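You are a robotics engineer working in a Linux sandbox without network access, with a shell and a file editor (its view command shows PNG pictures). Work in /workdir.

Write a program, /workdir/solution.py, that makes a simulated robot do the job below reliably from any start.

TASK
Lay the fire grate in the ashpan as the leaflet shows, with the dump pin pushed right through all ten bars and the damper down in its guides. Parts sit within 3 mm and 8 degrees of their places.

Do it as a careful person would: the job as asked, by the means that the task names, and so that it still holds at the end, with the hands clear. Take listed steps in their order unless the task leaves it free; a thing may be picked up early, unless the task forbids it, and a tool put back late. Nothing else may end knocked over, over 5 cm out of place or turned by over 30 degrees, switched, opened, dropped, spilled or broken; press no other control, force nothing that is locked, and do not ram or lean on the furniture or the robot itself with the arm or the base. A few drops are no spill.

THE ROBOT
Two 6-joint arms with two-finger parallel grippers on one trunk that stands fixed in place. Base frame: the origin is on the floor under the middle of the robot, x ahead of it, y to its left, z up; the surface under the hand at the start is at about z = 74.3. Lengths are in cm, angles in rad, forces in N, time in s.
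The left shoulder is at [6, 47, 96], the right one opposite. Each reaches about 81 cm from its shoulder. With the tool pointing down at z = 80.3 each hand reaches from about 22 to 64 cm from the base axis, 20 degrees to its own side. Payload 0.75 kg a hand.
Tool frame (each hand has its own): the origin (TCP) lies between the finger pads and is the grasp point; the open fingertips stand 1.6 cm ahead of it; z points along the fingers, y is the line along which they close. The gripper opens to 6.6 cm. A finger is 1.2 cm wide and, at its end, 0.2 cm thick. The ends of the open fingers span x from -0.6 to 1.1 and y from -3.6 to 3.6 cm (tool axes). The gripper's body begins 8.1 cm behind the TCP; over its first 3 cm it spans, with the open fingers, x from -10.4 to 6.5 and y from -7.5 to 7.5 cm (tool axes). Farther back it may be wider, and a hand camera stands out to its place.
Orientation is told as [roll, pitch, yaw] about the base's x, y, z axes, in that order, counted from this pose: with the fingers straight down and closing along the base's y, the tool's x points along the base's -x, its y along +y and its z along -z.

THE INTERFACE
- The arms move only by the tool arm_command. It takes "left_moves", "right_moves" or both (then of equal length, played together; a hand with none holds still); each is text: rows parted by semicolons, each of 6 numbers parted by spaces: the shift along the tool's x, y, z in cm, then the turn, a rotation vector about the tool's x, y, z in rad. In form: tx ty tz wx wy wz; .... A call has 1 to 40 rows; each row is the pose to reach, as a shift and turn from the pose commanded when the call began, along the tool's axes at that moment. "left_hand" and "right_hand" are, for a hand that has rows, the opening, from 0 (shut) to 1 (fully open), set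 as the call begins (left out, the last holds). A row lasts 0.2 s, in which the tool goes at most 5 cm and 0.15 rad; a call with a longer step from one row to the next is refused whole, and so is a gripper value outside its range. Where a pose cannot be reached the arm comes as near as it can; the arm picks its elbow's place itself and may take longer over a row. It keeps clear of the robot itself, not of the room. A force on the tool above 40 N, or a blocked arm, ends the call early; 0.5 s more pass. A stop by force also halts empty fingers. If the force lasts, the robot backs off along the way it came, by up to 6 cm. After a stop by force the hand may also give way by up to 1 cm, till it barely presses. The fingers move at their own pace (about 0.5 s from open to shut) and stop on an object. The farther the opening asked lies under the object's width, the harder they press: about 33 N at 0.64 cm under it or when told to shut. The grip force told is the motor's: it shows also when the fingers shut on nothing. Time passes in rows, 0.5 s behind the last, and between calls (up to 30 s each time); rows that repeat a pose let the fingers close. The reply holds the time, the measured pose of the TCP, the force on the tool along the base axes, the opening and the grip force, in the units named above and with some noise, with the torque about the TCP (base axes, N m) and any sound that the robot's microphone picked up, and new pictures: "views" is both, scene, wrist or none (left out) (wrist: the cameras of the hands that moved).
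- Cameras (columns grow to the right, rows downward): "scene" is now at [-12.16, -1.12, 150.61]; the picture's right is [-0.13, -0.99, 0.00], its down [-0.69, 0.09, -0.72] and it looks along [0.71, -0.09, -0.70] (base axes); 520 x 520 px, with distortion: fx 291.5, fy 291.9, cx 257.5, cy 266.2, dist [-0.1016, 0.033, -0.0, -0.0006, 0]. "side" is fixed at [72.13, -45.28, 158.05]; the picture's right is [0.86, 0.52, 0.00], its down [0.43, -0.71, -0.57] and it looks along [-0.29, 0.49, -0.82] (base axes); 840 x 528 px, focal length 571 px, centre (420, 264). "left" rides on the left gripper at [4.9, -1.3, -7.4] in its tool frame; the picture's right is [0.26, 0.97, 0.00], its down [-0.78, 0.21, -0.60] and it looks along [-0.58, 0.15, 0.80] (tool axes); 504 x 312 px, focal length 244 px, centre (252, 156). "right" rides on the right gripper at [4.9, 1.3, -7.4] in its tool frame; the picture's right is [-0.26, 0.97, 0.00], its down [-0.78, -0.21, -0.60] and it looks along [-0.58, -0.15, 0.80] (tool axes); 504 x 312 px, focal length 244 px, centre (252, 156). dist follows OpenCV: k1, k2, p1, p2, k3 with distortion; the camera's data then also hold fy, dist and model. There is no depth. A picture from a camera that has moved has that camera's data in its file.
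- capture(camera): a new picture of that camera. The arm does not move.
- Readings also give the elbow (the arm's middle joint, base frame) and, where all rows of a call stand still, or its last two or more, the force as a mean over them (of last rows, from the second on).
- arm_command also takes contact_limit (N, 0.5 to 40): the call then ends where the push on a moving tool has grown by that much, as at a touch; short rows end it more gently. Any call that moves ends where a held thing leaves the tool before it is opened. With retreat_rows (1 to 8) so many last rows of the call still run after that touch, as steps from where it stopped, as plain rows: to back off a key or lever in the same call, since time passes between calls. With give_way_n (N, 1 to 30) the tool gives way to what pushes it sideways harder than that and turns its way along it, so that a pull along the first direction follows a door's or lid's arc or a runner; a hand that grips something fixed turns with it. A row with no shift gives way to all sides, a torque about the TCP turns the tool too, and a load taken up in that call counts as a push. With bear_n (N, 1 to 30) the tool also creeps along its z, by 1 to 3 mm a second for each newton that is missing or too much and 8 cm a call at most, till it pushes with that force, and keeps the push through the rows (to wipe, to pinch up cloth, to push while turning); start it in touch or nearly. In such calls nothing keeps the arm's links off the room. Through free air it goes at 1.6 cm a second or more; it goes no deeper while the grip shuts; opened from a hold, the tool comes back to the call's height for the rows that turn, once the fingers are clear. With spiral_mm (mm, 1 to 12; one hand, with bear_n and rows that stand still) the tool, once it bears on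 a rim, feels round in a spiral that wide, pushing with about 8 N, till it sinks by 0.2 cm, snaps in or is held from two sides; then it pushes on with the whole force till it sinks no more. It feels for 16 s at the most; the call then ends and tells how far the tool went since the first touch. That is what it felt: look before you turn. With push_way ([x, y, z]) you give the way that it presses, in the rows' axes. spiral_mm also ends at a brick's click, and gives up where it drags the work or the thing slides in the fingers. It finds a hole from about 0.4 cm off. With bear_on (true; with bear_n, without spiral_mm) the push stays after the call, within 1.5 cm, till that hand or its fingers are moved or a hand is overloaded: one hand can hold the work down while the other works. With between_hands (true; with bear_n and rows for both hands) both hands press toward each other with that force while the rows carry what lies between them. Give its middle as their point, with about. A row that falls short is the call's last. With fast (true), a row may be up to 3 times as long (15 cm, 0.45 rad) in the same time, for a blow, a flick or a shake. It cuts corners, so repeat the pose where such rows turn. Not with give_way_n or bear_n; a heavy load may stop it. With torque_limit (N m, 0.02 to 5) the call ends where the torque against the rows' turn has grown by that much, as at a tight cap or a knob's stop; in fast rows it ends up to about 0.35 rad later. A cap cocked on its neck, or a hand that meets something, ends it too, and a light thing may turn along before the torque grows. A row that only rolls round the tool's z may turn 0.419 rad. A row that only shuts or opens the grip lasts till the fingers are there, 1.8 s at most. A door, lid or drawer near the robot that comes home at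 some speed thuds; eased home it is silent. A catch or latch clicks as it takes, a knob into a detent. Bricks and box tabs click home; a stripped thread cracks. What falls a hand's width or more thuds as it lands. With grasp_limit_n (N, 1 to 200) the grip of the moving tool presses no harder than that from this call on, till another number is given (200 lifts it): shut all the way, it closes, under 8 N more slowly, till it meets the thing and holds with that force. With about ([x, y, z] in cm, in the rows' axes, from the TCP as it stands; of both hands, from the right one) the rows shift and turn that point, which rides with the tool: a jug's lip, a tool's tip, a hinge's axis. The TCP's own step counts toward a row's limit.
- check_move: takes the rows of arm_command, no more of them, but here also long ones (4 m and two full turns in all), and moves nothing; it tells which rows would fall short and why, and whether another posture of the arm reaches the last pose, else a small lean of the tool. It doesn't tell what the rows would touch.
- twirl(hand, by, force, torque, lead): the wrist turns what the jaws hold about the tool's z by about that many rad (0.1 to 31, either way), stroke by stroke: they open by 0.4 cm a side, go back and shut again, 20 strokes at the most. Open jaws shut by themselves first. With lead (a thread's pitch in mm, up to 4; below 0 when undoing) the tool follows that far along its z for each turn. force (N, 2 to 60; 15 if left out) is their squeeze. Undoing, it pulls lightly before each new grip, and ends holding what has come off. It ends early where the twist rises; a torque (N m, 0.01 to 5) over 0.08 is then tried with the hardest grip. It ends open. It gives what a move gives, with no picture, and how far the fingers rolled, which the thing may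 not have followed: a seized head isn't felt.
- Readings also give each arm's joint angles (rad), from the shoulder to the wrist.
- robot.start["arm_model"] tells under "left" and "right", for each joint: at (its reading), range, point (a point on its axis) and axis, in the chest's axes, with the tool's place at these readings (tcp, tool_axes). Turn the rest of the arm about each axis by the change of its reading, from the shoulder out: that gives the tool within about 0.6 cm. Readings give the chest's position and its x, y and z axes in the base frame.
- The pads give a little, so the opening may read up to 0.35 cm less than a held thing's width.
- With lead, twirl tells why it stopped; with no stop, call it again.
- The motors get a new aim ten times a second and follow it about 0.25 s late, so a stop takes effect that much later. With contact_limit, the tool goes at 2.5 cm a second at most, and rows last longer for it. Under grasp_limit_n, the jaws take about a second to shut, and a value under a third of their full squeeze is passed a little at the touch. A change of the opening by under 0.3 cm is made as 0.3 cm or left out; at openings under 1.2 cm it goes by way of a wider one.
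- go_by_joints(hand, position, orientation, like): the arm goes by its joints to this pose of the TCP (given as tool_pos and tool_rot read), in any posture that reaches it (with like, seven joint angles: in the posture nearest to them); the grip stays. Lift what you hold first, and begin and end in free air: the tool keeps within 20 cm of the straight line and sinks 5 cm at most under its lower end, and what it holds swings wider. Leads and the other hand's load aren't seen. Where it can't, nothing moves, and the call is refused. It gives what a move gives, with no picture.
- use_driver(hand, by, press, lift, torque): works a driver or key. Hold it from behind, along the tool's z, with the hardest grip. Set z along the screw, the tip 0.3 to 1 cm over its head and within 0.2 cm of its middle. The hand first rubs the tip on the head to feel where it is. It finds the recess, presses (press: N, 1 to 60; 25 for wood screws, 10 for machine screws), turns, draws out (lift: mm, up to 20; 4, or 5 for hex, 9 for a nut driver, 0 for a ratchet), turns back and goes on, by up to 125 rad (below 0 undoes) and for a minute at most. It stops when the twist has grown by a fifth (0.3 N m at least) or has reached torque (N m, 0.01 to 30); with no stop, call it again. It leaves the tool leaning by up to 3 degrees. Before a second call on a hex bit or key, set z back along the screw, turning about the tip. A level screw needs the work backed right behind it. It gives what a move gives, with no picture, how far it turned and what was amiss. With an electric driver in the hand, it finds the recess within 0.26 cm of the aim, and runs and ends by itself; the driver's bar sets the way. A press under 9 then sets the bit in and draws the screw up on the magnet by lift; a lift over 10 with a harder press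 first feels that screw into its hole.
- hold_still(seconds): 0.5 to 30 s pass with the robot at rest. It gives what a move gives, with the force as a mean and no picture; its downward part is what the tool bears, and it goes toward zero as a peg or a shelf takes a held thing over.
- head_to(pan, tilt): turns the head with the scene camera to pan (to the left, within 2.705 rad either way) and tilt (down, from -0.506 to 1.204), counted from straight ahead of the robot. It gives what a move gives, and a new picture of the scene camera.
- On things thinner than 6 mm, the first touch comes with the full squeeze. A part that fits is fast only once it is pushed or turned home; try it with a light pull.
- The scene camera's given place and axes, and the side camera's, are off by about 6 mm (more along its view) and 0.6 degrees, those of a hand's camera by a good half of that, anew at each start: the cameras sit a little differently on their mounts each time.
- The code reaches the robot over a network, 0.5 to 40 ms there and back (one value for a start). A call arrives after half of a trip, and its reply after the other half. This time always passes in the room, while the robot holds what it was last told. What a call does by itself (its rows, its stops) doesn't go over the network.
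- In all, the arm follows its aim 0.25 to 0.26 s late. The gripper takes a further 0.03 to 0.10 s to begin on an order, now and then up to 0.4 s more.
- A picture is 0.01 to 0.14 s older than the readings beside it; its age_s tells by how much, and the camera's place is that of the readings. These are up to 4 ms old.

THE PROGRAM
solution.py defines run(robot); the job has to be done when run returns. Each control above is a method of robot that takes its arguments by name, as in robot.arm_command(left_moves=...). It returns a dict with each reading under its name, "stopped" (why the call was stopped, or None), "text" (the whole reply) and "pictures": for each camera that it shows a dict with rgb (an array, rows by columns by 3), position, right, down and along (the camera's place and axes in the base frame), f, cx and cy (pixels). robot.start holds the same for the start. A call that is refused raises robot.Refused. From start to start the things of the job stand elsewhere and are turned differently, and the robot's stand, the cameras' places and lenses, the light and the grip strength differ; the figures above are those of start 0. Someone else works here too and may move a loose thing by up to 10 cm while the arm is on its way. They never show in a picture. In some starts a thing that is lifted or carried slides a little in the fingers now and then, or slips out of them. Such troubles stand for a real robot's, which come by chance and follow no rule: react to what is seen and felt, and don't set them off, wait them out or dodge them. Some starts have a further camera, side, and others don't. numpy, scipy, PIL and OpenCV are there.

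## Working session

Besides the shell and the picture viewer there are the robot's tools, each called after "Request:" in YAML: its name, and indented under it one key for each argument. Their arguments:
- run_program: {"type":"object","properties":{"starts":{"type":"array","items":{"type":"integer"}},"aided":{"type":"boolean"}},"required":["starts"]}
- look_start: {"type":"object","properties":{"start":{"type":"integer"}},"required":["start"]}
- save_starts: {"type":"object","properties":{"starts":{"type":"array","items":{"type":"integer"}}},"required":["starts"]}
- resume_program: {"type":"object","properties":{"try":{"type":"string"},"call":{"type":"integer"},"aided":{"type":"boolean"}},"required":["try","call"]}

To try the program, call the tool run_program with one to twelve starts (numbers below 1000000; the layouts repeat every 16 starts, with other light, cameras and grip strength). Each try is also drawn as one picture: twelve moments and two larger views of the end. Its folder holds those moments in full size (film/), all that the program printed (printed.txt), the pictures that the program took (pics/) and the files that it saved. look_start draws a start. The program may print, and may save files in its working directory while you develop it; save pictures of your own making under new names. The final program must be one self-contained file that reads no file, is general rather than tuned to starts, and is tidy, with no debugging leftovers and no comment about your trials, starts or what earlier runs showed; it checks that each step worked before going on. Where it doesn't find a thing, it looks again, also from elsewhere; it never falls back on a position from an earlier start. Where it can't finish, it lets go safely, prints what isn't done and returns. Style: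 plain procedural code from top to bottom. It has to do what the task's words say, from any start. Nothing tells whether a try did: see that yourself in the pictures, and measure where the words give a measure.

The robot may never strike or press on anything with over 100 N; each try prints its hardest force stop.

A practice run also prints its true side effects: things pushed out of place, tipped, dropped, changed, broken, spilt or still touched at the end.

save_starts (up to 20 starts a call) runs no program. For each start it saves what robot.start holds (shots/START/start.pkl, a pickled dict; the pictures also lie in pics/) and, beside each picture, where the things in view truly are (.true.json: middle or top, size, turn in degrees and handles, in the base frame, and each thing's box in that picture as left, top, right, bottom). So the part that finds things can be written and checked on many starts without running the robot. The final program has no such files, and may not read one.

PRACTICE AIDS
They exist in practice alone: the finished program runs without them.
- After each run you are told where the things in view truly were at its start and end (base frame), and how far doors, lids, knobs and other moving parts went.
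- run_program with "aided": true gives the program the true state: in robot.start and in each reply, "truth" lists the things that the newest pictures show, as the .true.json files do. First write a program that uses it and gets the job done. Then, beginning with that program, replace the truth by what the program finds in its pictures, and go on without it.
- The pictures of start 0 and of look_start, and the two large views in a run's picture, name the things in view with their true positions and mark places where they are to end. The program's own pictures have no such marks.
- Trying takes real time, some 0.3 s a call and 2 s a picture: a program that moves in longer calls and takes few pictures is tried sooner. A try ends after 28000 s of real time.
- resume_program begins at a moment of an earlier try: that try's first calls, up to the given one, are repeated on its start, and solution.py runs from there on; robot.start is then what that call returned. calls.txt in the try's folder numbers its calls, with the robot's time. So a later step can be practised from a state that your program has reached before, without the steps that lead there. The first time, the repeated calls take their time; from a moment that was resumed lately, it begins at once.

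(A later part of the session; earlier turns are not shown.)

```bash
cd /workdir && cat src/fb_find.py; cat lib.py v1.py w3.py resume.py ed.py devtail.py
```

```text
# ---------------------------------------------------------------- finding a part anew

WAYS = 12  # the directions that lines in a picture are sorted into
FLIPS = [turned(axis * np.pi) for axis in (0 * X, X, Y, Z)]


def way_of(run):
    return np.arctan2(run[..., 1], run[..., 0]) * (WAYS / np.pi)


def pixel_index(view, pixels):
    """The rows and columns of these pixels, and which of them lie in the picture."""
    whole = np.clip(pixels + 0.5, 0, view.size - 1).astype(int)
    return whole[..., 1], whole[..., 0], ((pixels > 1) & (pixels < view.size - 2)).all(-1)


def line_distances(view, pixels, runs):
    """For each direction, every pixel's distance from those of the points that run that way."""
    maps = np.full((WAYS, *view.size[::-1]), 255, np.uint8)
    rows, columns, _ = pixel_index(view, pixels)
    for step in (0, 1):
        maps[np.floor(way_of(runs) + step).astype(int) % WAYS, rows, columns] = 0
    return np.array([cv2.distanceTransform(one, cv2.DIST_L2, 5) for one in maps]).clip(0, 30)


def find_novel_lines(view, known):
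    """Note in the view how deep the known bodies lie, and the lines that they don't explain."""
    bodies = [(shape, inverse(view.camera) @ place) for shape, place in known + view.robot]
    grid = np.mgrid[1:view.size[1]:3, 1:view.size[0]:3][::-1].transpose(1, 2, 0)
    depth, _, stuff, _ = cast(view, bodies, grid.reshape(-1, 2))
    depth = np.where(stuff == STUFF["robot"], depth - 1, depth).reshape(grid.shape[:2])
    view.depth = cv2.resize(depth, tuple(view.size), interpolation=cv2.INTER_NEAREST)
    points, across = map(np.vstack, zip(*(edge_points(view, *body, 2.0) for body in bodies)))
    shown = cast(view, bodies, project(view, points))[0] > points[:, 2] - 0.3
    view.explained = line_distances(view, project(view, points[shown]), across[shown, ::-1] * (1, -1)) < 2
    tones = np.uint8(np.sqrt(view.rgb / 255) * 255)
    found = [cv2.createLineSegmentDetector(cv2.LSD_REFINE_STD, 0.8, 0.6, 1.3).detect(tone)[0]
             for tone in cv2.split(tones)]
    view.lines, pixels, runs = [], [np.zeros((1, 2))], [np.ones((1, 2))]
    for start, end in np.vstack([lines.reshape(-1, 2, 2) for lines in found if lines is not None]):
        along = np.linspace(start, end, int(np.linalg.norm(end - start)) + 2)
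        rows, columns, _ = pixel_index(view, along)
        novel = ~view.explained[int(np.round(way_of(end - start))) % WAYS, rows, columns]
        pixels.append(along[novel])
        runs.append(np.tile(end - start, (novel.sum(), 1)))
        if novel.sum() > 18:
            view.lines.append(along[novel][[0, -1]])
    view.novel = np.uint8(8 * line_distances(view, np.vstack(pixels), np.vstack(runs)))


def line_evidence(view, points, runs, blur):
    """What the view says for (up to 0.6) or against (down to -0.4) edges through these points."""
    points, runs = (points - view.camera[:3, 3]) @ view.camera[:3, :3], runs @ view.camera[:3, :3]
    rows, columns, inside = pixel_index(view, project(view, points))
    ways = np.round(way_of(runs * points[..., 2:] - points * runs[..., 2:])).astype(int) % WAYS
    nearness = np.exp(-0.5 * (view.novel[ways, rows, columns] / np.float32(8 * blur)) ** 2)
    in_sight = inside & (points[..., 2] < view.depth[rows, columns] + 0.6)
    return np.where(view.explained[ways, rows, columns], 0.0, nearness - 0.4) * in_sight


def lines_in_space(views, centre, radius, heights, longest):
    """Lift the pictures' novel lines to the heights at which the other pictures show them too."""
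    levels = np.arange(*heights, 0.3)
    first, second = np.indices((len(levels),) * 2).reshape(2, -1)
    found = []
    for view in views:
        for line in view.lines:
            rays, eye = rays_through(view, line) @ view.camera[:3, :3].T, view.camera[:3, 3]
            ends = eye + rays[:, None] * ((levels - eye[2]) / np.minimum(rays[:, 2:], -0.01))[..., None]
            starts, runs = ends[0, first], ends[1, second] - ends[0, first]
            length = np.linalg.norm(runs, axis=1)
            fits = (np.linalg.norm((starts + runs / 2 - centre)[:, :2], axis=1) < radius) & (
                length < longest + 1.5) & (length > 1.8)
            if fits.any():
                starts, runs = starts[fits], runs[fits]
                points = starts[:, None] + runs[:, None] * np.linspace(0.05, 0.95, 8)[:, None]
                score = sum(line_evidence(v, points, runs[:, None], 1.5).mean(1) for v in views)
                best = (score - 0.3 * np.abs(runs[:, 2]) / length[fits]).argmax()
                found.append((score[best] * length[fits][best], starts[best], runs[best]))
    kept = []
    for _, start, run in sorted(found, key=lambda line: -line[0]):
        if len(kept) < 40 and all(np.linalg.norm(np.cross([start - a, start + run - a], unit(b))) > 0.4
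                                  or abs((start + run / 2 - a - b / 2) @ unit(b)) > 3 for a, b in kept):
            kept.append((start, run))
    return kept


def edge_samples(shape, count=110):
    """Points along a shape's outer edges, and beyond the ends of its longest, where none may run."""
    starts, runs = shape.edges[:, 0], shape.edges[:, 1] - shape.edges[:, 0]
    lengths = np.linalg.norm(runs, axis=1)
    along = (np.arange(count) + 0.5) / count * lengths.sum()
    edge = np.searchsorted(np.cumsum(lengths), along)
    share = (np.cumsum(lengths)[edge] - along) / lengths[edge]
    long = np.nonzero(lengths > 0.7 * lengths.max())[0]
    long = long[::1 + len(long) // 8]
    beyond = np.r_[-1.5 / lengths[long], 1 + 1.5 / lengths[long]]
    edge, share = np.r_[edge, long, long], np.r_[share, beyond]
    points = starts[edge] + runs[edge] * share[:, None]
    depth = (shape.planes[..., :3] @ points.T + shape.planes[..., 3:]).max(1)
    keep = (depth < 0.01).sum(0) < 2
    weight = np.r_[np.full(count, lengths.sum() / count), np.full(len(beyond), -1.5)]
    return Record(points=points[keep], runs=runs[edge][keep], normals=shape.edges[edge][keep, 2:],
                  weight=weight[keep], long=shape.edges[long, :2])


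def line_score(views, samples, places, blur):
    """How well the novel lines bear out each of these poses."""
    axes, origins = np.float32(places[:, :3, :3]).transpose(0, 2, 1), np.float32(places[:, None, :3, 3])
    points, runs = np.float32(samples.points) @ axes + origins, np.float32(samples.runs) @ axes
    sharp = (samples.normals[:, 0] * samples.normals[:, 1]).sum(1) < 0.4
    score = 0
    for view in views:
        eyes = (axes @ (view.camera[:3, 3] - origins[:, 0])[..., None])[..., 0]
        one, two = (eyes @ normals.T > (normals * samples.points).sum(1)
                    for normals in samples.normals.transpose(1, 0, 2))
        evidence = line_evidence(view, points, runs, blur)
        evidence = np.where(samples.weight < 0, evidence.clip(0), evidence)
        score = score + (evidence * ((one ^ two) + 0.5 * (one & two & sharp))) @ samples.weight
    return score


def frame_along(start, run):
    across = unit(np.cross(run, (0.3, 0.2, 1)))
    return pose(start, np.c_[unit(run), across, np.cross(unit(run), across)])


def likely_poses(job, views, shape, lines):
    """For each line in space the pose that best lays one of the shape's long edges along it."""
    samples, found = edge_samples(shape), []
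    rolls = np.array([turned(X * angle) for angle in np.arange(20) * np.pi / 10])
    for start, run in lines:
        places = np.vstack([
            frame_along(start + run * share, run) @ rolls @ inverse(frame_along(a + (b - a) * share, b - a))
            for edge in samples.long for a, b in (edge, edge[::-1]) for share in (0, 0.5, 1)])
        for blur, size in ((3, 1), (3, 0.7), (2, 0.5), (2, 0.3), (1.5, 0.2), (1.5, 0)):
            score = line_score(views, samples, places, blur)
            parents = np.repeat(places[np.argsort(-score)[:8]], 25, 0)
            steps = job.dice.normal(size=(200, 2, 3)) * size
            steps = steps * [[0.15], [0.03]] + steps[..., :1] * unit(run) * [[0.7], [0.15]]
            steps[::25] = 0
            places = parents.copy()
            places[:, :3, :3] = Rotation.from_rotvec(steps[:, 1]).as_matrix() @ parents[:, :3, :3]
            places[:, :3, 3] += steps[:, 0]
        found.append((score.max(), places[0]))
    kept = []
    for _, place in sorted(found, key=lambda pair: -pair[0]):
        if len(kept) < 6 and all(min(np.linalg.norm(between(place @ flip, one) * (1, 1, 1, 3, 3, 3))
                                     for flip in FLIPS) > 1 for one in kept):
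            kept.append(place)
    return kept


def off_colour(view, marks, shape):
    """For each edge sample, whether the part's face beside it shows a quite different hue."""
    wrong = np.zeros(len(marks.pixels), bool)
    for near, far, step in zip(marks.sides[:2], marks.sides[2:], (-2.3, 2.3)):
        rows, columns, _ = pixel_index(view, marks.pixels + marks.across * step)
        hue = unit(view.rgb[rows, columns] + 5.0) - unit(PALETTE[near, 0])
        wrong |= (near == far) & np.isin(near, shape.stuff) & (np.linalg.norm(hue, axis=1) > 0.25)
    return wrong


def fit_alone(views, shape, place, known):
    """Lay a part's outline on the pictures' edges, and score how well it lies there."""
    for reach in (5, 3, 2, 2):
        firmness, pull, score, shown = np.linalg.inv(spread(0.4, 0.08)), 0, 0, 0
        for view in views:
            marks = outline(view, view.camera, [(shape, place)] + known + view.robot, [0], 3.0)
            if len(marks.pixels):
                offset, found = find_edges(marks, reach)
                effect = edge_motion(marks) @ twists(place[:3, 3])
                weight = 0.3 * found / (1 + (3 * offset / reach) ** 2)
                firmness = firmness + effect.T @ (effect * weight[:, None])
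                pull = pull + effect.T @ (weight * offset)
                rows, columns, _ = pixel_index(view, marks.pixels)
                ways = np.round(way_of(marks.across) + WAYS / 2).astype(int) % WAYS
                fit = (found > 0) * (0.6 + found) / 1.3 * np.exp(-0.5 * (offset / 1.0) ** 2) - 0.45
                fit = np.where(view.explained[ways, rows, columns], fit.clip(None, 0), fit)
                score += fit.sum() - 0.7 * off_colour(view, marks, shape).sum()
                shown += len(fit)
        place = nudged(place, np.linalg.solve(firmness, pull + np.zeros(6)))
    return Record(place=place, score=score, shown=shown)


def best_pose(job, views, thing, centre, heights, guesses):
    """The lost part's likeliest pose round the centre, as these pictures show it, or None.
    It has to touch the things that are known, and not to sink into them."""
    known = [(SHAPES["board"], np.eye(4)), (GROUND, np.eye(4))] + [
        (t.shape, place_of(job, t)) for t in located(job)]
    for view in views:
        find_novel_lines(view, known)
    lines = lines_in_space(views, centre, 16, heights, 2 * thing.shape.half.max())
    fits = [fit_alone(views, thing.shape, place, known)
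            for place in [*guesses, *likely_poses(job, views, thing.shape, lines)]]
    fits += [fit_alone(views, thing.shape, fit.place @ flip, known)
             for fit in sorted(fits, key=lambda fit: -fit.score)[:2] for flip in FLIPS[1:]]
    if thing.on in job.arms:
        known = finger_bodies(tool_pose(thing.on), thing.on.opening)
    for fit in fits:
        fit.gap = gap([(thing.shape, fit.place)], known, 1.0)
        fit.score *= np.clip(1.2 - 0.7 * abs(fit.gap), 0, 1) * (abs(fit.gap) < 0.8)
    job.fits = fits
    return max((fit for fit in fits if fit.score > 10), key=lambda fit: fit.score, default=None)


UNKNOWN_ROOM = [(shape_of([box((-20, 20), (-32, 32), (-2, 6.5), "unknown")], 2.0), np.eye(4))]


def views_round(job, target, distance, count):
    """Pictures of a place from several sides, taken by the nearer hand that is free."""
    arm = min((arm for arm in job.arms if not load_of(job, arm)),
              key=lambda arm: np.linalg.norm(arm.shoulder[:3, 3] - target))
    out = unit((target - arm.shoulder[:3, 3]) * (1, 1, 0))
    sideways = np.cross(Z, out)
    wishes = [0.4 * out + 0.7 * sideways, 0.4 * out - 0.7 * sideways, 1.1 * out, -0.2 * out]
    views = []
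    for wish in wishes[:count]:
        view = look_at(job, arm, target, wish - Z, distance, UNKNOWN_ROOM)
        if view:
            absorb(job, [view])
            views.append(view)
    return views


def search(job, thing):
    """Find a lost part, in its hand or near where it was, or else anywhere about the board."""
    last, held = place_of(job, thing), thing.on in job.arms
    others = [np.array([x, y, 1.0]) for x in (-12, 9) for y in (-22, 0, 22)]
    others.sort(key=lambda centre: np.linalg.norm(centre - last[:3, 3]))
    seats = [place_of(job, job.pan) @ seat for seat in SEATS.get(thing.kind, [])]
    guesses = [last] + [place for place in HOLDERS[thing.kind] + seats
                        if np.linalg.norm(between(last, place)[:3]) < 7 and not held]
    for centre in [last[:3, 3]] if held else [last[:3, 3] * (1, 1, 0) + 2 * Z] + others:
        heights = centre[2] + np.array([-8, 8]) if held else (-2, 10)
        views = views_round(job, centre, 27, 4)
        fit = best_pose(job, views, thing, centre, heights, guesses) if len(views) > 1 else None
        if fit:
            views += views_round(job, fit.place[:3, 3], 20, 3)
            fit = best_pose(job, views, thing, fit.place[:3, 3], heights, [fit.place])
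        if fit and fit.score > max(50, 0.12 * fit.shown):
            set_place(job, thing, fit.place, thing.on if held else None, spread(0.08, 0.015))
            return True
    return False


# dev: load the sources as one namespace
import glob,pickle,sys,time
_src=''.join(open(f).read() for f in sorted(glob.glob('/workdir/src/*.py')))
open('/workdir/tmp/all.py','w').write(_src)
exec(compile(_src,'/workdir/tmp/all.py','exec'))
np.set_printoptions(precision=3,suppress=True,linewidth=200)
BOARD={0:(46,0),1:(46,0),2:(46,-5),3:(51,-5),4:(56,5),5:(46,0),6:(46,-5),7:(46,5),8:(46,-5),9:(46,0),10:(46,-5),11:(51,-5),12:(46,5),13:(46,0),14:(46,0),15:(46,5)}
def overlay(view,scale=2):
    im=cv2.resize(view.rgb[...,::-1],None,fx=scale,fy=scale,interpolation=cv2.INTER_CUBIC)
    if hasattr(view,'marks'):
        for p,m in zip(view.marks.pixels,view.met):
            cv2.circle(im,tuple(int(round(v)) for v in ((p+0.5)*scale-0.5)*4),5,(0,255,0) if m else (0,0,255),-1,cv2.LINE_AA,2)
    return np.ascontiguousarray(im[::-1,::-1])
def sheet(ims,path,cols=2):
    ims=list(ims)
    while len(ims)%cols: ims.append(ims[0]*0)
    cv2.imwrite(path,np.vstack([np.hstack(ims[i:i+cols]) for i in range(0,len(ims),cols)]))
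_t=open('/workdir/devtail.py').read(); exec(_t[_t.index('def _freeze'):_t.index('def _stack')])
_C={}
def load(run):
    if run not in _C: _C.clear(); _C[run]=pickle.load(open(f'/workdir/runs/{run}/log.pkl','rb'))
    return _C[run]
def picture(run,n):
    p=list(load(run)['log'][n]['r']['pictures'].values())[0]; return dict(p,rgb=cv2.imdecode(p['rgb'],1))
def restore(run,i):
    V=load(run)['views'][i]; job=_thaw(V['state']); arm=[a for a in job.arms if a.name==V['arm']][0]
    view=view_of(picture(run,V['n'])); view.arm,view.joints,view.opening,view.taken=arm,arm.joints,arm.opening,False
    return job,view
def at_mark(run,n): return _thaw(load(run)['snaps'][n])
def scores(job): return ' '.join('%s%s:%d/%d'%('!' if t.share<SEEN else '',t.name.split()[1],t.share*100,t.shown) for t in job.things if t.shown>=20)
def restore_all(run,ids):
    job=_thaw(load(run)['views'][ids[0]]['state']); views=[]
    for i in ids:
        V=load(run)['views'][i]; arm=[a for a in job.arms if a.name==V['arm']][0]
        view=view_of(picture(run,V['n'])); view.arm,view.joints,view.opening,view.taken=arm,arm.joints,arm.opening,False; views.append(view)
    return job,views
def truth_off(run,n,t,p):
    D=load(run)
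    if D['kit'] is None: return None
    T=D['log'][n]['r'].get('truth',[])+D['log'][n-1]['r'].get('truth',[])
    name={'bar':'fire bar','bearer':'notched bearer','pin':'dump pin','damper':'damper','pan':'ashpan'}[t.kind]
    c=apply(p,t.shape.middle if t.kind in('pan','damper') else np.zeros(3))
    C=[np.array(x['centre'])-D['kit']-c for x in T if x['name']==name]
    return min(C,key=np.linalg.norm).round(2) if C and D['kit'] is not None else None
_say = lambda *a: None
from lib import *
run,n=sys.argv[1],int(sys.argv[2]); job=at_mark(run,n); thing=job.things[int(sys.argv[3])]; seat=SEATS[thing.kind][0]
print(between(np.eye(4),place_of(job,thing)), thing.lost, thing.on and thing.on.name)
picks=pick_choices(job,thing); print(len(picks),'picks')
ok=[p for p in picks if pick_crowding(job,thing,p)<np.inf]; print(len(ok),'uncrowded')
for p in sorted(ok,key=lambda p:p.cost+p.crowding)[:40]: print(p.arm.name,round(p.cost,1),round(p.crowding,1),'w',p.grip.width,'head',p.grip.tool[:3,2],'close',p.grip.tool[:3,1],'tip',apply(p.grip.tool,TIP), len(put_choices(job,thing.kind,seat,p.arm,p.grip)))
puts=[cheapest(put_choices(job,thing.kind,seat,arm,grip),lambda put:put_crowding(job,thing,seat,put)) for arm,grip in product(job.arms,GRIPS[thing.kind])]
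puts=[p for p in puts if p]; print(len(puts),'puts')
for p in sorted(puts,key=lambda p:p.cost)[:70]: print(p.arm.name,round(p.cost,1),'w',p.grip.width,'head',p.grip.tool[:3,2],'close',p.grip.tool[:3,1],'tip',apply(p.grip.tool,TIP),p.release[2,3])
from lib import *
job=at_mark('020_start4',min(k for k in load('020_start4')['snaps'])); 
thing=job.things[12]; print(thing.name,place_of(job,thing)[:3,3])
for bx,by in ((51,-5),):
    job.board=pose((bx,by,75.5))
    for a in job.arms: a.shoulder=inverse(job.board)@pose(a.root)
    for t in job.things[3:12]: t.lost=True
    set_place(job,thing,pose((-2.7,28.4,-0.9),turn(-X*np.radians(99))),None,spread(0.1,0.01))
    t0=time.time(); print(best_pick(job,thing)); print([vars(s) for s in slides_of(job,thing)],time.time()-t0)
    p=push_for(job,thing); print(p.arm.name,p.cost,p.shift,p.tool,apply(p.tool,TIP),time.time()-t0)
    set_place(job,thing,pose(p.shift-unit(p.shift))@place_of(job,thing),None,spread(0.1,0.01))
    k=best_pick(job,thing); print(k.arm.name,k.cost,k.crowding,k.grip.tool, apply(place_of(job,thing)@k.grip.tool,TIP))
    plan=plan_for(job,thing,SEATS['bar'][9]); print(plan and (plan.cost,plan.pick.arm.name,plan.put.arm.name,plan.pick.grip.tool,plan.put.grip.tool),time.time()-t0)
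# dev: resume.py RUN CALL file-with-def-resumed : builds solution.py that goes on from that mark
import sys,pickle,zlib,base64,os
os.system('./build.sh')
D=pickle.load(open(f'runs/{sys.argv[1]}/log.pkl','rb')); n=int(sys.argv[2])
blob=base64.b64encode(zlib.compress(pickle.dumps((n,D['snaps'][n],D['kit'])))).decode()
s=open('solution.py').read().replace('RESUME = None','RESUME = "%s"'%blob)+'\n'+open(sys.argv[3]).read()
open('solution.py','w').write(s)
def sub(p,a,b,n=1):
    p='/workdir/src/'+p; s=open(p).read(); assert s.count(a)>=1,(p,a); open(p,'w').write(s.replace(a,b) if n==0 else s.replace(a,b,n))
def tail(p,a,b):
    p='/workdir/src/'+p; s=open(p).read(); open(p,'w').write(s[:s.index(a)]+b)
def span(p,a,z,b):
    p='/workdir/src/'+p; s=open(p).read(); i=s.index(a); j=s.index(z,i); open(p,'w').write(s[:i]+b+s[j:])


# ---- development wrapper
import pickle, time, traceback, inspect, base64, zlib
np.set_printoptions(precision=3, suppress=True, linewidth=220)
RESUME = None
_D = Record(log=[], trace=[], snaps={}, job=None, truth=[], kit=None, n=-1, views=[], moves=[], t0=time.process_time(), last=None, limit=900)
def _freeze(job):
    def ref(o): return None if o is None else o.name
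    skip = ('errors', 'shape', 'on', 'holds')
    return dict(errors=job.errors.copy(), covariance=job.covariance.astype(np.float32),
                rest={k: v for k, v in vars(job).items() if k in ('board', 'clutter')}, drift=job.board_drift[:48, :48].astype(np.float32) if hasattr(job, 'board_drift') else None,
                arms=[pickle.loads(pickle.dumps({k: v for k, v in vars(a).items() if k not in skip})) for a in job.arms],
                things=[dict(pickle.loads(pickle.dumps({k: v for k, v in vars(t).items() if k not in skip})), on=ref(t.on)) for t in job.things])
def _thaw(state, robot=None):
    job = Record(robot=robot, dice=np.random.default_rng(0), errors=state['errors'].copy(), covariance=state['covariance'].astype(float) + 1e-10 * np.eye(len(state['errors'])), **state['rest'])
    job.arms = [Record(**a) for a in pickle.loads(pickle.dumps(state['arms']))]; job.things = [Record(**t) for t in pickle.loads(pickle.dumps(state['things']))]
    named = {o.name: o for o in job.arms + job.things}
    for o in job.arms + job.things: o.errors = job.errors[o.slot]
    for t in job.things: t.shape, t.on = SHAPES[t.kind], named.get(t.on)
    job.pan = job.things[0]; job.board_drift = 0 * job.covariance
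    if state.get('drift') is not None: job.board_drift[:48, :48] = state['drift']
    for a in job.arms: vars(a).setdefault('halted', False)
    for t in job.things: vars(t).setdefault('credit', 0); vars(t).setdefault('failures', 0); vars(t).setdefault('missing', False)
    return job
def _stack():
    f = inspect.currentframe(); out = []
    while f:
        n = f.f_code.co_name
        if f.f_globals is globals() and n[0] not in '_<' and n not in ('run', 'send', 'snap', 'look', 'follow', 'call'): out.append(n)
        f = f.f_back
    return '/'.join(out[::-1][-3:])
def _say(*a): _D.trace.append(' '.join(map(str, (_D.n,) + a)))
def _tru(t, p):
    if _D.kit is None or not _D.truth: return ''
    name = {'bar': 'fire bar', 'bearer': 'notched bearer', 'pin': 'dump pin', 'damper': 'damper', 'pan': 'ashpan'}[t.kind]
    c = apply(p, t.shape.middle if t.kind in ('pan', 'damper') else np.zeros(3))
    C = [np.array(x['centre']) - _D.kit - c for x in _D.truth if x['name'] == name]
    return 'truth-est %s' % min(C, key=np.linalg.norm).round(2) if C else ''
def _wrap(robot):
    def method(name):
        def call(**kw):
            _D.n += 1
            if _D.n > _D.limit: raise SystemExit
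            try:
                r = getattr(robot, name)(**kw)
            except robot.Refused as e:
                _D.log.append(dict(name=name, kw=kw, refused=str(e))); _say('REFUSED', name, str(e)); raise
            small = dict(r); small['pictures'] = {c: dict(p, rgb=cv2.imencode('.png', p['rgb'])[1]) for c, p in r.get('pictures', {}).items()}
            _D.log.append(dict(name=name, kw=kw, r=small)); _D.last = r
            if r.get('truth'): _D.truth = r['truth']
            if r.get('stopped') or r.get('sound'): _say('EVENT', name, r.get('stopped'), r.get('sound'))
            return r
        return call
    B = [x for x in robot.start.get('truth', []) if x['name'] == 'grate kit board']
    if B: _D.kit = np.r_[B[0]['centre'][:2], 75.5]
    return Record(start=robot.start, Refused=robot.Refused, **{n: method(n) for n in ('arm_command', 'capture', 'head_to', 'go_by_joints', 'hold_still', 'check_move')})
def _patch():
    G = globals(); _nj, _fo, _so, _sn, _ab = new_job, follow, set_opening, snap, absorb
    def _new_job(robot): _D.job = _nj(robot); return _D.job
    def _follow(job, arm, path, *a, **k):
        j0, c0 = arm.joints, arm.command
        ok = _fo(job, arm, path, *a, **k); r = _D.last
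        if not len(path): return ok
        _D.moves.append(dict(arm=arm.name, j0=j0, c0=c0, j1=arm.joints, c1=arm.command, path=np.array(path), ok=ok, load=getattr(load_of(job, arm), 'kind', None), where=_stack()))
        _say(arm.name[0], _stack(), len(path), 'tip', apply(tool_pose(arm), TIP).round(2), 'miss', miss(arm, tool_pose(arm, path[-1]))[:3].round(2), ((path[-1] - arm.joints) * 1e3).round().astype(int), 'o', arm.opening, 't', r['t'], '' if ok else ('STOP', [v for k, v in r.items() if 'reach' in k]))
        return ok
    def _set_opening(job, arm, o, *a, **k):
        ok = _so(job, arm, o, *a, **k)
        _say(arm.name[0], _stack(), 'open', round(o, 2), '->', arm.opening, 'force', _D.last[arm.name + '_finger_force'])
        return ok
    def _snap(job, arm, *a):
        v = _sn(job, arm, *a); v.n = _D.n; return v
    def _absorb(job, views):
        state = _freeze(job); B = [tool_pose(v.arm) for v in views]; P = [place_of(job, t) for t in job.things]; H = {t.name: in_hand(t) for t in job.things if t.on in job.arms}
        res = _ab(job, views); first = len(_D.views)
        for view in views:
            _D.views.append(dict(n=view.n, at=_D.n, arm=view.arm.name, state=state, group=list(range(first, first + len(views))), pixels=view.marks.pixels.astype(np.float32), met=view.met))
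        _say(''.join(v.arm.name[0] for v in views), _stack(), 'LOOK', views[0].n, '#%d' % first, '' if all(v.taken for v in views) else 'NOT TAKEN', *[miss(v.arm, b)[:3].round(2) * -1 for v, b in zip(views, B)],
             ' '.join('%s%s:%d/%d' % ('!' if t.share < SEEN else '', t.name.split()[1], t.share * 100, t.shown) for t in job.things if t.shown >= 20))
        for t, old in zip(job.things, P):
            p = place_of(job, t)
            if t.name in H: _say('      held', t.name, 'at', between(np.eye(4), p), 'change', between(H[t.name], in_hand(t)), _tru(t, p))
            elif not t.lost and np.linalg.norm(between(old, p) * (1, 1, 1, 6, 6, 6)) > 0.08 and t.shown >= 20: _say('      moved', t.name, 'to', between(np.eye(4), p), _tru(t, p))
        return res
    G.update(new_job=_new_job, follow=_follow, set_opening=_set_opening, snap=_snap, absorb=_absorb)
def mark(job, *text):
    _D.snaps[_D.n] = _freeze(job); _say('MARK', *text, 'cpu', round(time.process_time() - _D.t0))
_run = run
def run(robot):
    _patch()
    try:
        if RESUME:
            _D.n, state, _D.kit = pickle.loads(zlib.decompress(base64.b64decode(RESUME))); _D.log = [None] * (_D.n + 1)
            kit = _D.kit; w = _wrap(robot); _D.kit = kit; _D.job = _thaw(state, w); _D.last = robot.start; resumed(_D.job)
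        else:
            _run(_wrap(robot))
    except (Exception, SystemExit):
        print(traceback.format_exc())
    if _D.job: mark(_D.job, 'end')
    open('trace.txt', 'w').write('\n'.join(_D.trace) + '\n')
    pickle.dump(dict(start=robot.start, log=_D.log, views=_D.views, snaps=_D.snaps, kit=_D.kit, moves=_D.moves), open('log.pkl', 'wb'))
```

```bash
cd /workdir && cat src/d_vision.py
```

```text
# ---------------------------------------------------------------- seeing


def warmth(rgb):
    """How much redder than blue a colour is. Shade hardly changes that."""
    return 3 * (rgb[..., 0] - rgb[..., 2]) / (rgb.sum(-1) + 60)


def slopes_of(rgb):
    """The slopes of a picture's colours and warmth along its columns and rows, at three blurs."""
    rgb, slopes = rgb.astype(np.float32), {}
    for blur in (0.7, 1.5, 3.0):
        smooth = cv2.GaussianBlur(rgb, (0, 0), blur)
        light = cv2.GaussianBlur(rgb.mean(2), (0, 0), blur + 2)[..., None] + 15
        gain = np.float32(np.hypot(blur, 1) * 2.5 / 8)
        slopes[blur] = [gain * np.dstack([cv2.Sobel(smooth, -1, *way) / light,
                                          cv2.Sobel(warmth(smooth), -1, *way)])
                        for way in ((1, 0), (0, 1))]
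    return slopes


def view_of(picture):
    axes = np.array([picture["right"], picture["down"], picture["along"]]).T
    return Record(rgb=picture["rgb"], slopes=slopes_of(picture["rgb"]), focal=picture["f"],
                  centre=np.array([picture["cx"], picture["cy"]]) - 0.5,
                  size=np.array(picture["rgb"].shape[1::-1]),
                  told=pose(picture["position"], Rotation.from_matrix(axes).as_matrix()))


def project(view, points):
    return view.centre + view.focal * points[..., :2] / np.maximum(points[..., 2:], 1e-3)


def rays_through(view, pixels):
    return np.c_[(pixels - view.centre) / view.focal, np.ones(len(pixels))]


def cast(view, bodies, pixels):
    """What the pixels show of bodies (shape, pose in the camera): depth, body, stuff, normal."""
    rays = rays_through(view, pixels)
    depth, normal = np.full(len(rays), 1e3), np.zeros((len(rays), 3))
    owner, stuff = np.full(len(rays), -1), np.full(len(rays), STUFF["unknown"])
    for number, (shape, place) in enumerate(bodies):
        corners = apply(place, shape.corners)
        low, high = project(view, corners).min(1), project(view, corners).max(1)
        cut = corners[..., 2].min(1) < 0.3
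        low[cut], high[cut] = -1e4, 1e4
        shown = np.nonzero((corners[..., 2].max(1) > 0.3) & (high > -9).all(1)
                           & (low < view.size + 9).all(1))[0]
        u, v = pixels[:, :1], pixels[:, 1:]
        ray, which = np.nonzero((u > low[shown, 0]) & (u < high[shown, 0])
                                & (v > low[shown, 1]) & (v < high[shown, 1]))
        which = shown[which]
        normals = shape.planes[..., :3] @ place[:3, :3].T
        offsets = shape.planes[..., 3] - normals @ place[:3, 3]
        facing = np.einsum("ijk,ik->ij", normals[which], rays[ray])
        far = -offsets[which] / np.where(np.abs(facing) < 1e-9, 1e-9, facing)
        entries = np.where(facing < 0, far, -1e9)
        entry = entries.max(1)
        hit = np.nonzero((entry < np.where(facing < 0, 1e9, far).min(1)) & (entry > 0.3)
                         & (entry < depth[ray]))[0]
        hit = hit[np.argsort(-entry[hit])]
        depth[ray[hit]], owner[ray[hit]] = entry[hit], number
        stuff[ray[hit]] = shape.stuff[which[hit]]
        normal[ray[hit]] = normals[which[hit], entries[hit].argmax(1)]
    return depth, owner, stuff, normal


def edge_points(view, shape, place, spacing):
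    """Points (camera frame) on the edges that face the camera, and their normals in the picture."""
    a, b = apply(place, shape.edges[:, 0]), apply(place, shape.edges[:, 1])
    faces = np.einsum("ijk,ik->ij", shape.edges[:, 2:] @ place[:3, :3].T, a)
    keep = (faces.min(1) < 0) & (np.maximum(a[:, 2], b[:, 2]) > 2)
    a, b = a[keep], b[keep]
    for near, far in ((a, b), (b, a)):
        cut = near[:, 2] < 2
        near[cut] += (far - near)[cut] * ((2 - near[cut, 2]) / (far - near)[cut, 2])[:, None]
    run = project(view, b) - project(view, a)
    length = np.linalg.norm(run, axis=1)
    counts = np.where(length > 3, np.clip(np.round(length / spacing), 1, 600), 0).astype(int)
    edge = np.repeat(np.arange(len(a)), counts)
    share = (np.arange(len(edge)) - np.repeat(np.cumsum(counts) - counts, counts) + 0.5) / counts[edge]
    share = share * a[edge, 2] / (share * a[edge, 2] + (1 - share) * b[edge, 2])
    points = a[edge] + (b - a)[edge] * share[:, None]
    inside = ((project(view, points) > 2) & (project(view, points) < view.size - 3)).all(1)
    return points[inside], unit(run)[edge[inside]] @ np.array([[0, 1], [-1, 0]])


def outline(view, camera, bodies, wanted, spacing=5.0):
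    """Samples of the wanted bodies' visible edges, with the contrast that each should show.
    It is left open (0) between faces of like brightness, and at faces that mirror: grazing ones,
    and bright steel near the hand."""
    bodies = [(shape, inverse(camera) @ place) for shape, place in bodies]
    found = [edge_points(view, *bodies[number], spacing) for number in wanted]
    owner = np.repeat(wanted, [len(points) for points, _ in found])
    points, across = (np.vstack(part) for part in zip(*found))
    pixels = project(view, points)
    probes = np.vstack([pixels + across * step for step in (-0.05, 0.05, -1.2, 1.2, -3.5, 3.5)])
    depth, _, stuff, normal = (a.reshape(6, len(pixels), *a.shape[1:])
                               for a in cast(view, bodies, probes))
    lit = np.clip(normal @ camera[2, :3], 0, 1)[..., None] ** 1.5
    colour = PALETTE[stuff, 0] * lit + PALETTE[stuff, 1] * (1 - lit)
    close, contrast = (2 * (colour[k + 1] - colour[k])
                       / (colour[k + 1] + colour[k]).mean(1, keepdims=True) for k in (0, 2))
    step = np.abs(depth[0] - depth[1]) > 0.3
    crease = ~step & (stuff[0] == stuff[1])
    hidden = (depth[:2].min(0) < points[:, 2] - 0.08) | (
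        (stuff == STUFF["robot"]) & (depth < points[:, 2] + 1)).any(0)
    mirrors = (np.abs((normal[2:4] * unit(points)).sum(2)) < 0.2) | (
        (stuff[2:4] == STUFF["bearer"]) & (depth[2:4] < 14))
    plain = ~(mirrors | (stuff[2:4] == STUFF["unknown"])).any(0)
    sure = ((contrast * close).sum(1) > 0.03) & plain & (
        (np.abs(contrast.mean(1)) > np.where(crease, 0.3, 0.54)) | (np.ptp(contrast, axis=1) > 0.6))
    alone = (np.abs(colour[:2] - colour[2:4]).max((0, 2)) < 10) & (
        step | (np.linalg.norm(close, axis=1) > 0.2))
    warmer = warmth(colour[3]) - warmth(colour[2])
    tint = np.sign(warmer) * (np.abs(warmer) > 0.18) * plain
    keep = ~hidden & (sure | alone)
    return Record(view=view, camera=camera, owner=owner[keep], points=points[keep],
                  pixels=pixels[keep], across=across[keep], sides=stuff[2:, keep],
                  contrast=np.c_[unit(contrast) * sure[:, None], tint][keep])


def pixel_motion(marks):
    """How the samples' pixels move with a twist of the samples in the kit's frame."""
    x, y, z = marks.points.T
    by_shift = marks.view.focal * np.array([[1 / z, 0 * z, -x / z ** 2], [0 * z, 1 / z, -y / z ** 2]])
    by_shift = by_shift.transpose(2, 0, 1) @ marks.camera[:3, :3].T
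    by_turn = np.cross(apply(marks.camera, marks.points)[:, None], by_shift)
    return np.concatenate([by_shift, by_turn], 2)


def edge_motion(marks):
    """How far each sample moves across its edge with a twist."""
    return np.einsum("ij,ijk->ik", marks.across, pixel_motion(marks))


def rise_at(view, blur, pixels, across, contrast, method=cv2.INTER_LINEAR):
    """How well the picture shows each sample's edge, at each of its trial pixels."""
    du, dv = (cv2.remap(image, pixels.astype(np.float32), None, method) for image in view.slopes[blur])
    slope = du * np.float32(across[:, None, :1]) + dv * np.float32(across[:, None, 1:])
    tinted, slope = slope[..., 3] * np.float32(contrast[:, 3:]), slope[..., :3]
    rise, either = (slope @ np.float32(contrast[:, :3, None]))[..., 0], ~contrast[:, :3].any(1)
    rise[either] = 0.8 * np.sqrt(np.einsum("ijk,ijk->ij", slope[either], slope[either])) - 0.08
    return np.where(tinted > 0.1, np.maximum(rise, tinted), rise)


def find_edges(marks, reach):
    """For each sample the offset of the best edge of its contrast, and that edge's weight."""
    steps = np.arange(-reach - 1, reach + 1.01, 0.5)
    rise = rise_at(marks.view, 0.7, marks.pixels[:, None] + marks.across[:, None] * steps[:, None],
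                   marks.across, marks.contrast, cv2.INTER_CUBIC)
    before, here, after = rise[:, :-2], rise[:, 1:-1], rise[:, 2:]
    weight = np.where((here >= before) & (here > after) & (here > 0.08),
                      here / (np.abs(here) + 0.3), 0)
    best = np.arange(len(rise)), (weight * np.exp(-0.5 * (steps[1:-1] / reach) ** 2)).argmax(1)
    bow = np.minimum((before - 2 * here + after)[best], -1e-6)
    offset = steps[1:-1][best[1]] + 0.25 * (before - after)[best] / bow
    return np.where(weight[best] > 0, offset, 0), weight[best]


def best_twist(job, outlines, covariance):
    """Try many twists of the outlines' samples, narrowing in on the one that lays them on edges."""
    def score_of(tries, blur):
        score = -0.004 * (tries ** 2).sum(1)
        for marks, some, motion in zip(outlines, chosen, motions):
            rise = rise_at(marks.view, blur, marks.pixels[some, None] + tries @ motion.transpose(0, 2, 1),
                           marks.across[some], marks.contrast[some])
            score = score + (rise / (np.abs(rise) + 0.3)).sum(0) / total
        return score

    root = np.linalg.cholesky(covariance + 1e-10 * np.eye(6))
    chosen = [job.dice.permutation(len(marks.pixels))[:300 // len(outlines)] for marks in outlines]
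    motions = [pixel_motion(marks)[some] @ root for marks, some in zip(outlines, chosen)]
    total = sum(map(len, chosen))
    sway = sum(np.einsum("ijk,ijl->kl", motion, motion) for motion in motions) / total
    rounds = [(3.0, 1500), (3.0, 700)] * int(np.trace(sway) > 30) + [(1.5, 600), (1.5, 400), (1.5, 300)]
    tries = job.dice.normal(size=(rounds[0][1], 6))
    for number, (blur, count) in enumerate(rounds):
        tries[-1] = 0
        best = tries[np.argsort(-score_of(tries, blur))[:20]]
        step = blur * (1.2 if number < len(rounds) - 2 else 0.6)
        narrow = np.linalg.inv(np.linalg.cholesky(2 * sway / step ** 2 + 6 * np.eye(6)))
        parents = best[(job.dice.random(count) ** 2 * 20).astype(int)]
        tries = np.vstack([best, parents + job.dice.normal(size=(count, 6)) @ narrow])
    return root @ best[0]


def finger_outline(view, arm):
    bodies = finger_bodies(inverse(arm.mount), view.opening)
    points, across = map(np.vstack, zip(*(edge_points(view, *body, 4.0) for body in bodies)))
    pixels = project(view, points)
    left, right = (cast(view, bodies, pixels + across * step)[1] for step in (-1.5, 1.5))
    keep = ((left < 0) != (right < 0)) & (apply(arm.mount, points)[:, 2] > -3)
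    return Record(view=view, camera=arm.mount, points=points[keep], pixels=pixels[keep],
                  across=(across * np.where(left < 0, -1, 1)[:, None])[keep],
                  contrast=unit(np.tile([1, 1, 1, 0], (keep.sum(), 1))))


def calibrate_mount(job, arm, views):
    """Find the camera's true place on the hand from the outlines of the open fingers."""
    told = arm.mount
    lightest = Record(**vars(views[0]))
    lightest.slopes = slopes_of(np.max([view.rgb for view in views], 0))
    for shift in (0.45, 0.25, 0.1):
        about = twists(arm.mount[:3, 3], arm.mount[:3, :3])
        twist = best_twist(job, [finger_outline(lightest, arm)],
                           about @ spread((shift, shift, 2 * shift), 0.002) @ about.T)
        arm.mount = nudged(arm.mount, -twists(-arm.mount[:3, 3]) @ twist)
    for reach in (8, 6, 3, 3):
        firmness = np.linalg.inv(spread(0.5, 0.006))
        pull = firmness @ between(arm.mount, told)
        for view in views:
            marks = finger_outline(view, arm)
            offset, found = find_edges(marks, reach)
            effect = -edge_motion(marks) @ twists(arm.mount[:3, 3])
            weight = 0.05 * found / (1 + (3 * offset / reach) ** 2)
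            firmness = firmness + effect.T @ (effect * weight[:, None])
            pull = pull + effect.T @ (weight * offset)
        arm.mount = nudged(arm.mount, np.linalg.solve(firmness, pull))
    offset, found = find_edges(finger_outline(lightest, arm), 3)
    return np.mean((found > 0) & (np.abs(offset) < 2))


# ---------------------------------------------------------------- keeping track

SEEN = 0.5  # the share of a part's edges that must show where they are expected
DISCREDITED = -25  # a part counts as gone when so many more of its edges failed to show than did
IN_HAND_DRIFT = spread((0.03, 0.008, 0.03), (0.003, 0.008, 0.003))
PUSHED = spread((0.5, 0.5, 0), (0, 0, 0.04))


def carrier_pose(job, thing):
    """The pose of what the part is told relative to: a hand, the pan or the board."""
    if thing.on is None:
        return np.eye(4)
    return place_of(job, thing.on) if thing.on is job.pan else tool_pose(thing.on)


def place_of(job, thing):
    return carrier_pose(job, thing) @ nudged(thing.pose, thing.errors)


def located(job):
    """The parts whose places are known."""
    return [t for t in job.things if not (t.lost or t.on is job.pan and job.pan.lost)]


def set_place(job, thing, place, on, covariance):
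    """Begin a part's estimate anew."""
    thing.on, thing.lost, thing.credit = on, False, 0
    thing.pose, thing.errors[:] = inverse(carrier_pose(job, thing)) @ place, 0
    job.covariance[thing.slot], job.covariance[:, thing.slot] = 0, 0
    loosen(job, thing, covariance)


def loosen(job, thing, covariance):
    """Add doubt along the carrier's axes. A held part turns about the fingertips."""
    about = twists(TIP - thing.pose[:3, 3]) if thing.on in job.arms else np.eye(6)
    job.covariance[thing.slot, thing.slot] += about @ covariance @ about.T


def fade_rest(job, arm, step):
    kept = 0.9 * np.exp(-np.linalg.norm(step * (1, 1, 1, 15, 15, 15)) / 10)
    slot = slice(arm.slot.start + REST.start, arm.slot.stop)
    job.errors[slot] *= kept
    job.covariance[slot] *= kept
    job.covariance[:, slot] *= kept
    job.covariance[slot, slot] += REST_SPREAD * (1 - kept ** 2)


def state_twists(job, item):
    """How each number in the filter moves an arm's hand or a part."""
    result = np.zeros((6, len(job.errors)))
    if item in job.arms:
        result[:, item.slot] = error_twists(item, item.joints)
        return result
    if item.on is not None:
        result = state_twists(job, item.on)
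    result[:, item.slot] = twists(place_of(job, item)[:3, 3], carrier_pose(job, item)[:3, :3])
    return result


def finger_bodies(tool, opening):
    return [(FINGERS[side], tool @ pose(Y * side * opening / 2)) for side in BOTH]


def hand_bodies(arm, tool, opening):
    return finger_bodies(tool, opening) + [(HANDS[arm.side], tool)]


def arm_bodies(arm, joints=None):
    joints = arm.joints if joints is None else joints
    forearm = wrist_frames(arm, joints)[0] @ forward(arm, joints + arm.errors[BEND])[2]
    return hand_bodies(arm, tool_pose(arm, joints), arm.opening) + [(FOREARM, forearm)]


def other(job, arm):
    return job.arms[arm is job.arms[0]]


def scene_bodies(job, arm, things):
    """The board, the given parts, and what else may hide them or lie behind them."""
    return ([(SHAPES["board"], np.eye(4))] + [(t.shape, place_of(job, t)) for t in things]
            + [(GROUND, np.eye(4))] + finger_bodies(tool_pose(arm), arm.opening)
            + arm_bodies(other(job, arm)))


def snap(job, arm):
    view = view_of(job.robot.capture(camera=arm.name)["pictures"][arm.name])
    view.arm, view.joints, view.opening, view.taken = arm, arm.joints, arm.opening, False
    return view


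def expected_outline(job, view, things, group, spacing):
    """The outline of a group of the parts (0: the board) as the filter expects it in a view."""
    return outline(view, camera_pose(view.arm, view.arm.joints), scene_bodies(job, view.arm, things),
                   group, spacing)


def pull_in(job, views, things, group, moves, covariance):
    """Shift the estimates so that the group's outlines lie on edges. A far shift is taken only
    if the outlines then lie clearly better than after a near one."""
    def outlines():
        found = [expected_outline(job, view, things, group, 4.0) for view in views]
        return [marks for marks in found if len(marks.pixels)]

    def agreement(twist):
        job.errors[:] = start + gain @ twist
        edges = [find_edges(marks, 2) for marks in outlines()]
        met = sum(np.sum((found > 0) & (np.abs(offset) < 1.3)) for offset, found in edges)
        return met / (5 + sum(len(found) for _, found in edges))

    start, expected = job.errors.copy(), outlines()
    if sum(len(marks.pixels) for marks in expected) < 20:
        return
    uncertain = moves @ covariance @ moves.T + 1e-10 * np.eye(6)
    gain = covariance @ moves.T @ np.linalg.inv(uncertain)
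    twist, motion = best_twist(job, expected, uncertain), np.vstack(list(map(edge_motion, expected)))
    if np.mean((motion @ twist) ** 2) > 4:
        near = best_twist(job, expected, np.linalg.inv(np.linalg.inv(uncertain)
                                                       + 4 * motion.T @ motion / len(motion)))
        if agreement(twist) < agreement(near) + 0.06:
            twist = near
    job.errors[:] = start + gain @ twist


def fit_edges(job, views, things, trusted, expected):
    """Refine all estimates on the trusted outlines. Gives the new covariance, and for each view
    and body how many samples were to show and how many did."""
    prior, bodies = np.linalg.inv(job.covariance), len(things) + 1
    for reach in (4, 3, 2):
        moves = np.array([np.zeros((6, len(job.errors)))] + [state_twists(job, t) for t in things])
        rows = [(np.zeros((0, len(job.errors))), np.zeros(0), np.zeros(0), np.zeros(0, int))]
        for number, view in enumerate(views):
            marks = view.marks = expected_outline(job, view, things, range(bodies), 5.0)
            if len(marks.pixels):
                relative = (moves - state_twists(job, view.arm))[marks.owner]
                rows.append((np.einsum("ik,ikn->in", edge_motion(marks), relative),
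                             *find_edges(marks, reach), number * bodies + marks.owner))
        effect, offset, found, owner = map(np.concatenate, zip(*rows))
        step = np.zeros(len(job.errors))
        for _ in range(4):
            astray = 3.5 * (offset - effect @ step) / reach
            weight = 0.3 * found * trusted.flat[owner] / (1 + astray ** 2)
            firmness = prior + effect.T @ (effect * weight[:, None])
            pull = effect.T @ (weight * offset) + prior @ (expected - job.errors)
            step = np.linalg.solve(firmness, pull)
        job.errors += step
    met = (found > 0) & (np.abs(offset - effect @ step) < 1.3)
    for number, view in enumerate(views): view.met = met[owner // bodies == number]
    return np.linalg.inv(firmness), *(np.bincount(owner, counted, trusted.size).reshape(-1, bodies)
                                      for counted in (None, met))


def update(job, views):
    """Update the filter from hand cameras' pictures that were taken as the arms now stand, and
    note how well each part showed."""
    expected, things = job.errors.copy(), located(job)
    job.covariance += job.board_drift
    for thing in job.things:
        thing.shown = thing.share = 0
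        loosen(job, thing, IN_HAND_DRIFT if thing.on in job.arms else spread(0.008, 0.0008))
    sway = [np.trace(job.covariance[t.slot, t.slot] * (1, 1, 1, 36, 36, 36)) ** 0.5 for t in things]
    loose = [t for t, amount in zip(things, sway) if amount > 0.15 or t.on in job.arms]
    firm = [0] + [k + 1 for k, t in enumerate(things) if t not in loose and t.on not in loose]
    for view in views:
        pull_in(job, [view], things, firm, -state_twists(job, view.arm), 2 * job.covariance)
    for thing in loose:
        own = np.zeros(len(job.errors))
        own[thing.slot] = 1
        group = [k + 1 for k, t in enumerate(things) if t is thing or t.on is thing]
        pull_in(job, views, things, group, state_twists(job, thing) * own,
                2 * job.covariance * np.outer(own, own))
    trusted = np.ones((len(views), len(things) + 1), bool)
    covariance, shown, met = fit_edges(job, views, things, trusted, expected)
    trusted = met >= SEEN * shown
    taken = (met * trusted).sum(1) >= np.maximum(25, 0.35 * shown.sum(1))
    if not (trusted.all() and taken.all()):
        covariance = fit_edges(job, views, things, trusted & taken[:, None], expected)[0]
    job.covariance = (covariance + covariance.T) / 2
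    for number, thing in enumerate(things, 1):
        thing.shown = shown[:, number].sum()
        thing.share = met[:, number].sum() / max(thing.shown, 1)
        thing.credit = min(thing.credit + (met - SEEN * shown)[taken, number].sum(), 30)
    for view, good in zip(views, taken):
        arm, view.taken = view.arm, good
        view.camera = camera_pose(arm, arm.joints)
        view.robot = finger_bodies(tool_pose(arm), arm.opening) + arm_bodies(other(job, arm))


def absorb(job, views):
    """Update the filter. If the pan and what lies in it don't show where they were, see whether
    they show clearly better a little way off."""
    def grate_share(more):
        job.errors[:], job.covariance = errors, covariance.copy()
        for thing, credit in zip(job.things, credits):
            thing.credit = credit
        loosen(job, job.pan, more * PUSHED)
        update(job, views)
        grate = [t for t in job.things if t is job.pan or t.on is job.pan]
        return (20 + sum(t.share * t.shown for t in grate)) / (20 + sum(t.shown for t in grate))

    errors, covariance, credits = job.errors.copy(), job.covariance, [t.credit for t in job.things]
    share = grate_share(0)
    if share < SEEN + 0.05 and grate_share(1) < max(share + 0.2, SEEN + 0.15):
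        grate_share(0)
        job.pan.credit -= 30 * (share < SEEN - 0.1)
```

```bash
cd /workdir && grep -n "MARK\|EVENT" runs/023_start32/trace.txt | head -40; cat runs/023_start32/printed.txt | cut -c1-220 | head -30; ls runs/023_start32
```

```text
47:26 MARK search damper 14 cpu 12
62:44 MARK stock cpu 31
69:51 EVENT arm_command stopped in row 9 (left hand): the held thing left the tool; the commanded pose is now the measured one None
74:56 MARK search bearer 2 cpu 33
89:71 MARK stock cpu 52
100:81 MARK bearer 1 lifted cpu 54
117:96 MARK stock cpu 57
132:110 MARK bearer 2 lifted cpu 59
133:111 EVENT arm_command stopped in row 4 (left hand): the held thing left the tool; the commanded pose is now the measured one None
137:116 MARK search bearer 2 cpu 59
152:137 MARK stock cpu 79
153:137 MARK search bearer 2 cpu 82
168:161 MARK stock cpu 103
169:161 MARK search bearer 2 cpu 106
184:185 MARK stock cpu 128
185:185 MARK search bearer 2 cpu 130
200:209 MARK stock cpu 153
201:209 MARK search bearer 2 cpu 156
216:233 MARK stock cpu 179
218:235 MARK end cpu 183
search damper 14 True [-13.874 -10.28    2.195   0.281  -0.09    2.466] [(325, 914, -0.01), (307, 877, -0.03), (241, 913, -0.28), (240, 913, -0.28)]
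bearer 2 False 2.3 ll 
search bearer 2 True [12.57  13.655  1.91  -0.007  0.002  3.139] [(532, 1643, -0.06), (530, 1642, -0.06), (2, 1285, -0.07), (2, 1285, -0.07)]
bearer 2 False 2.1 ll 
search bearer 2 True [15.481 13.768  0.301 -0.002  1.516  0.001] [(517, 1584, -0.11), (517, 1585, -0.11), (517, 1585, -0.11), (516, 1581, -0.11)]
no plan bearer
search bearer 2 True [15.481 13.761  0.304  0.     1.513  0.003] [(563, 1661, -0.12), (563, 1662, -0.12), (563, 1662, -0.12), (560, 1661, -0.11)]
no plan bearer
search bearer 2 True [15.481 13.766  0.302 -2.159  0.    -2.278] [(559, 1662, -0.12), (559, 1656, -0.11), (559, 1662, -0.12), (557, 1657, -0.11)]
no plan bearer
search bearer 2 True [15.479 13.761  0.293  0.     1.517  0.004] [(558, 1672, -0.13), (557, 1670, -0.13), (557, 1672, -0.13), (554, 1664, -0.13)]
no plan bearer
search bearer 2 True [15.482 13.765  0.299 -2.157 -0.    -2.28 ] [(572, 1663, -0.12), (572, 1663, -0.12), (570, 1662, -0.12), (568, 1657, -0.11)]
no plan bearer
Not done, still to be put in: bearer x 1, bar x 10, pin x 1, damper x 1
calls.txt
film
film.png
log.pkl
pics
printed.txt
solution.py
trace.txt
```

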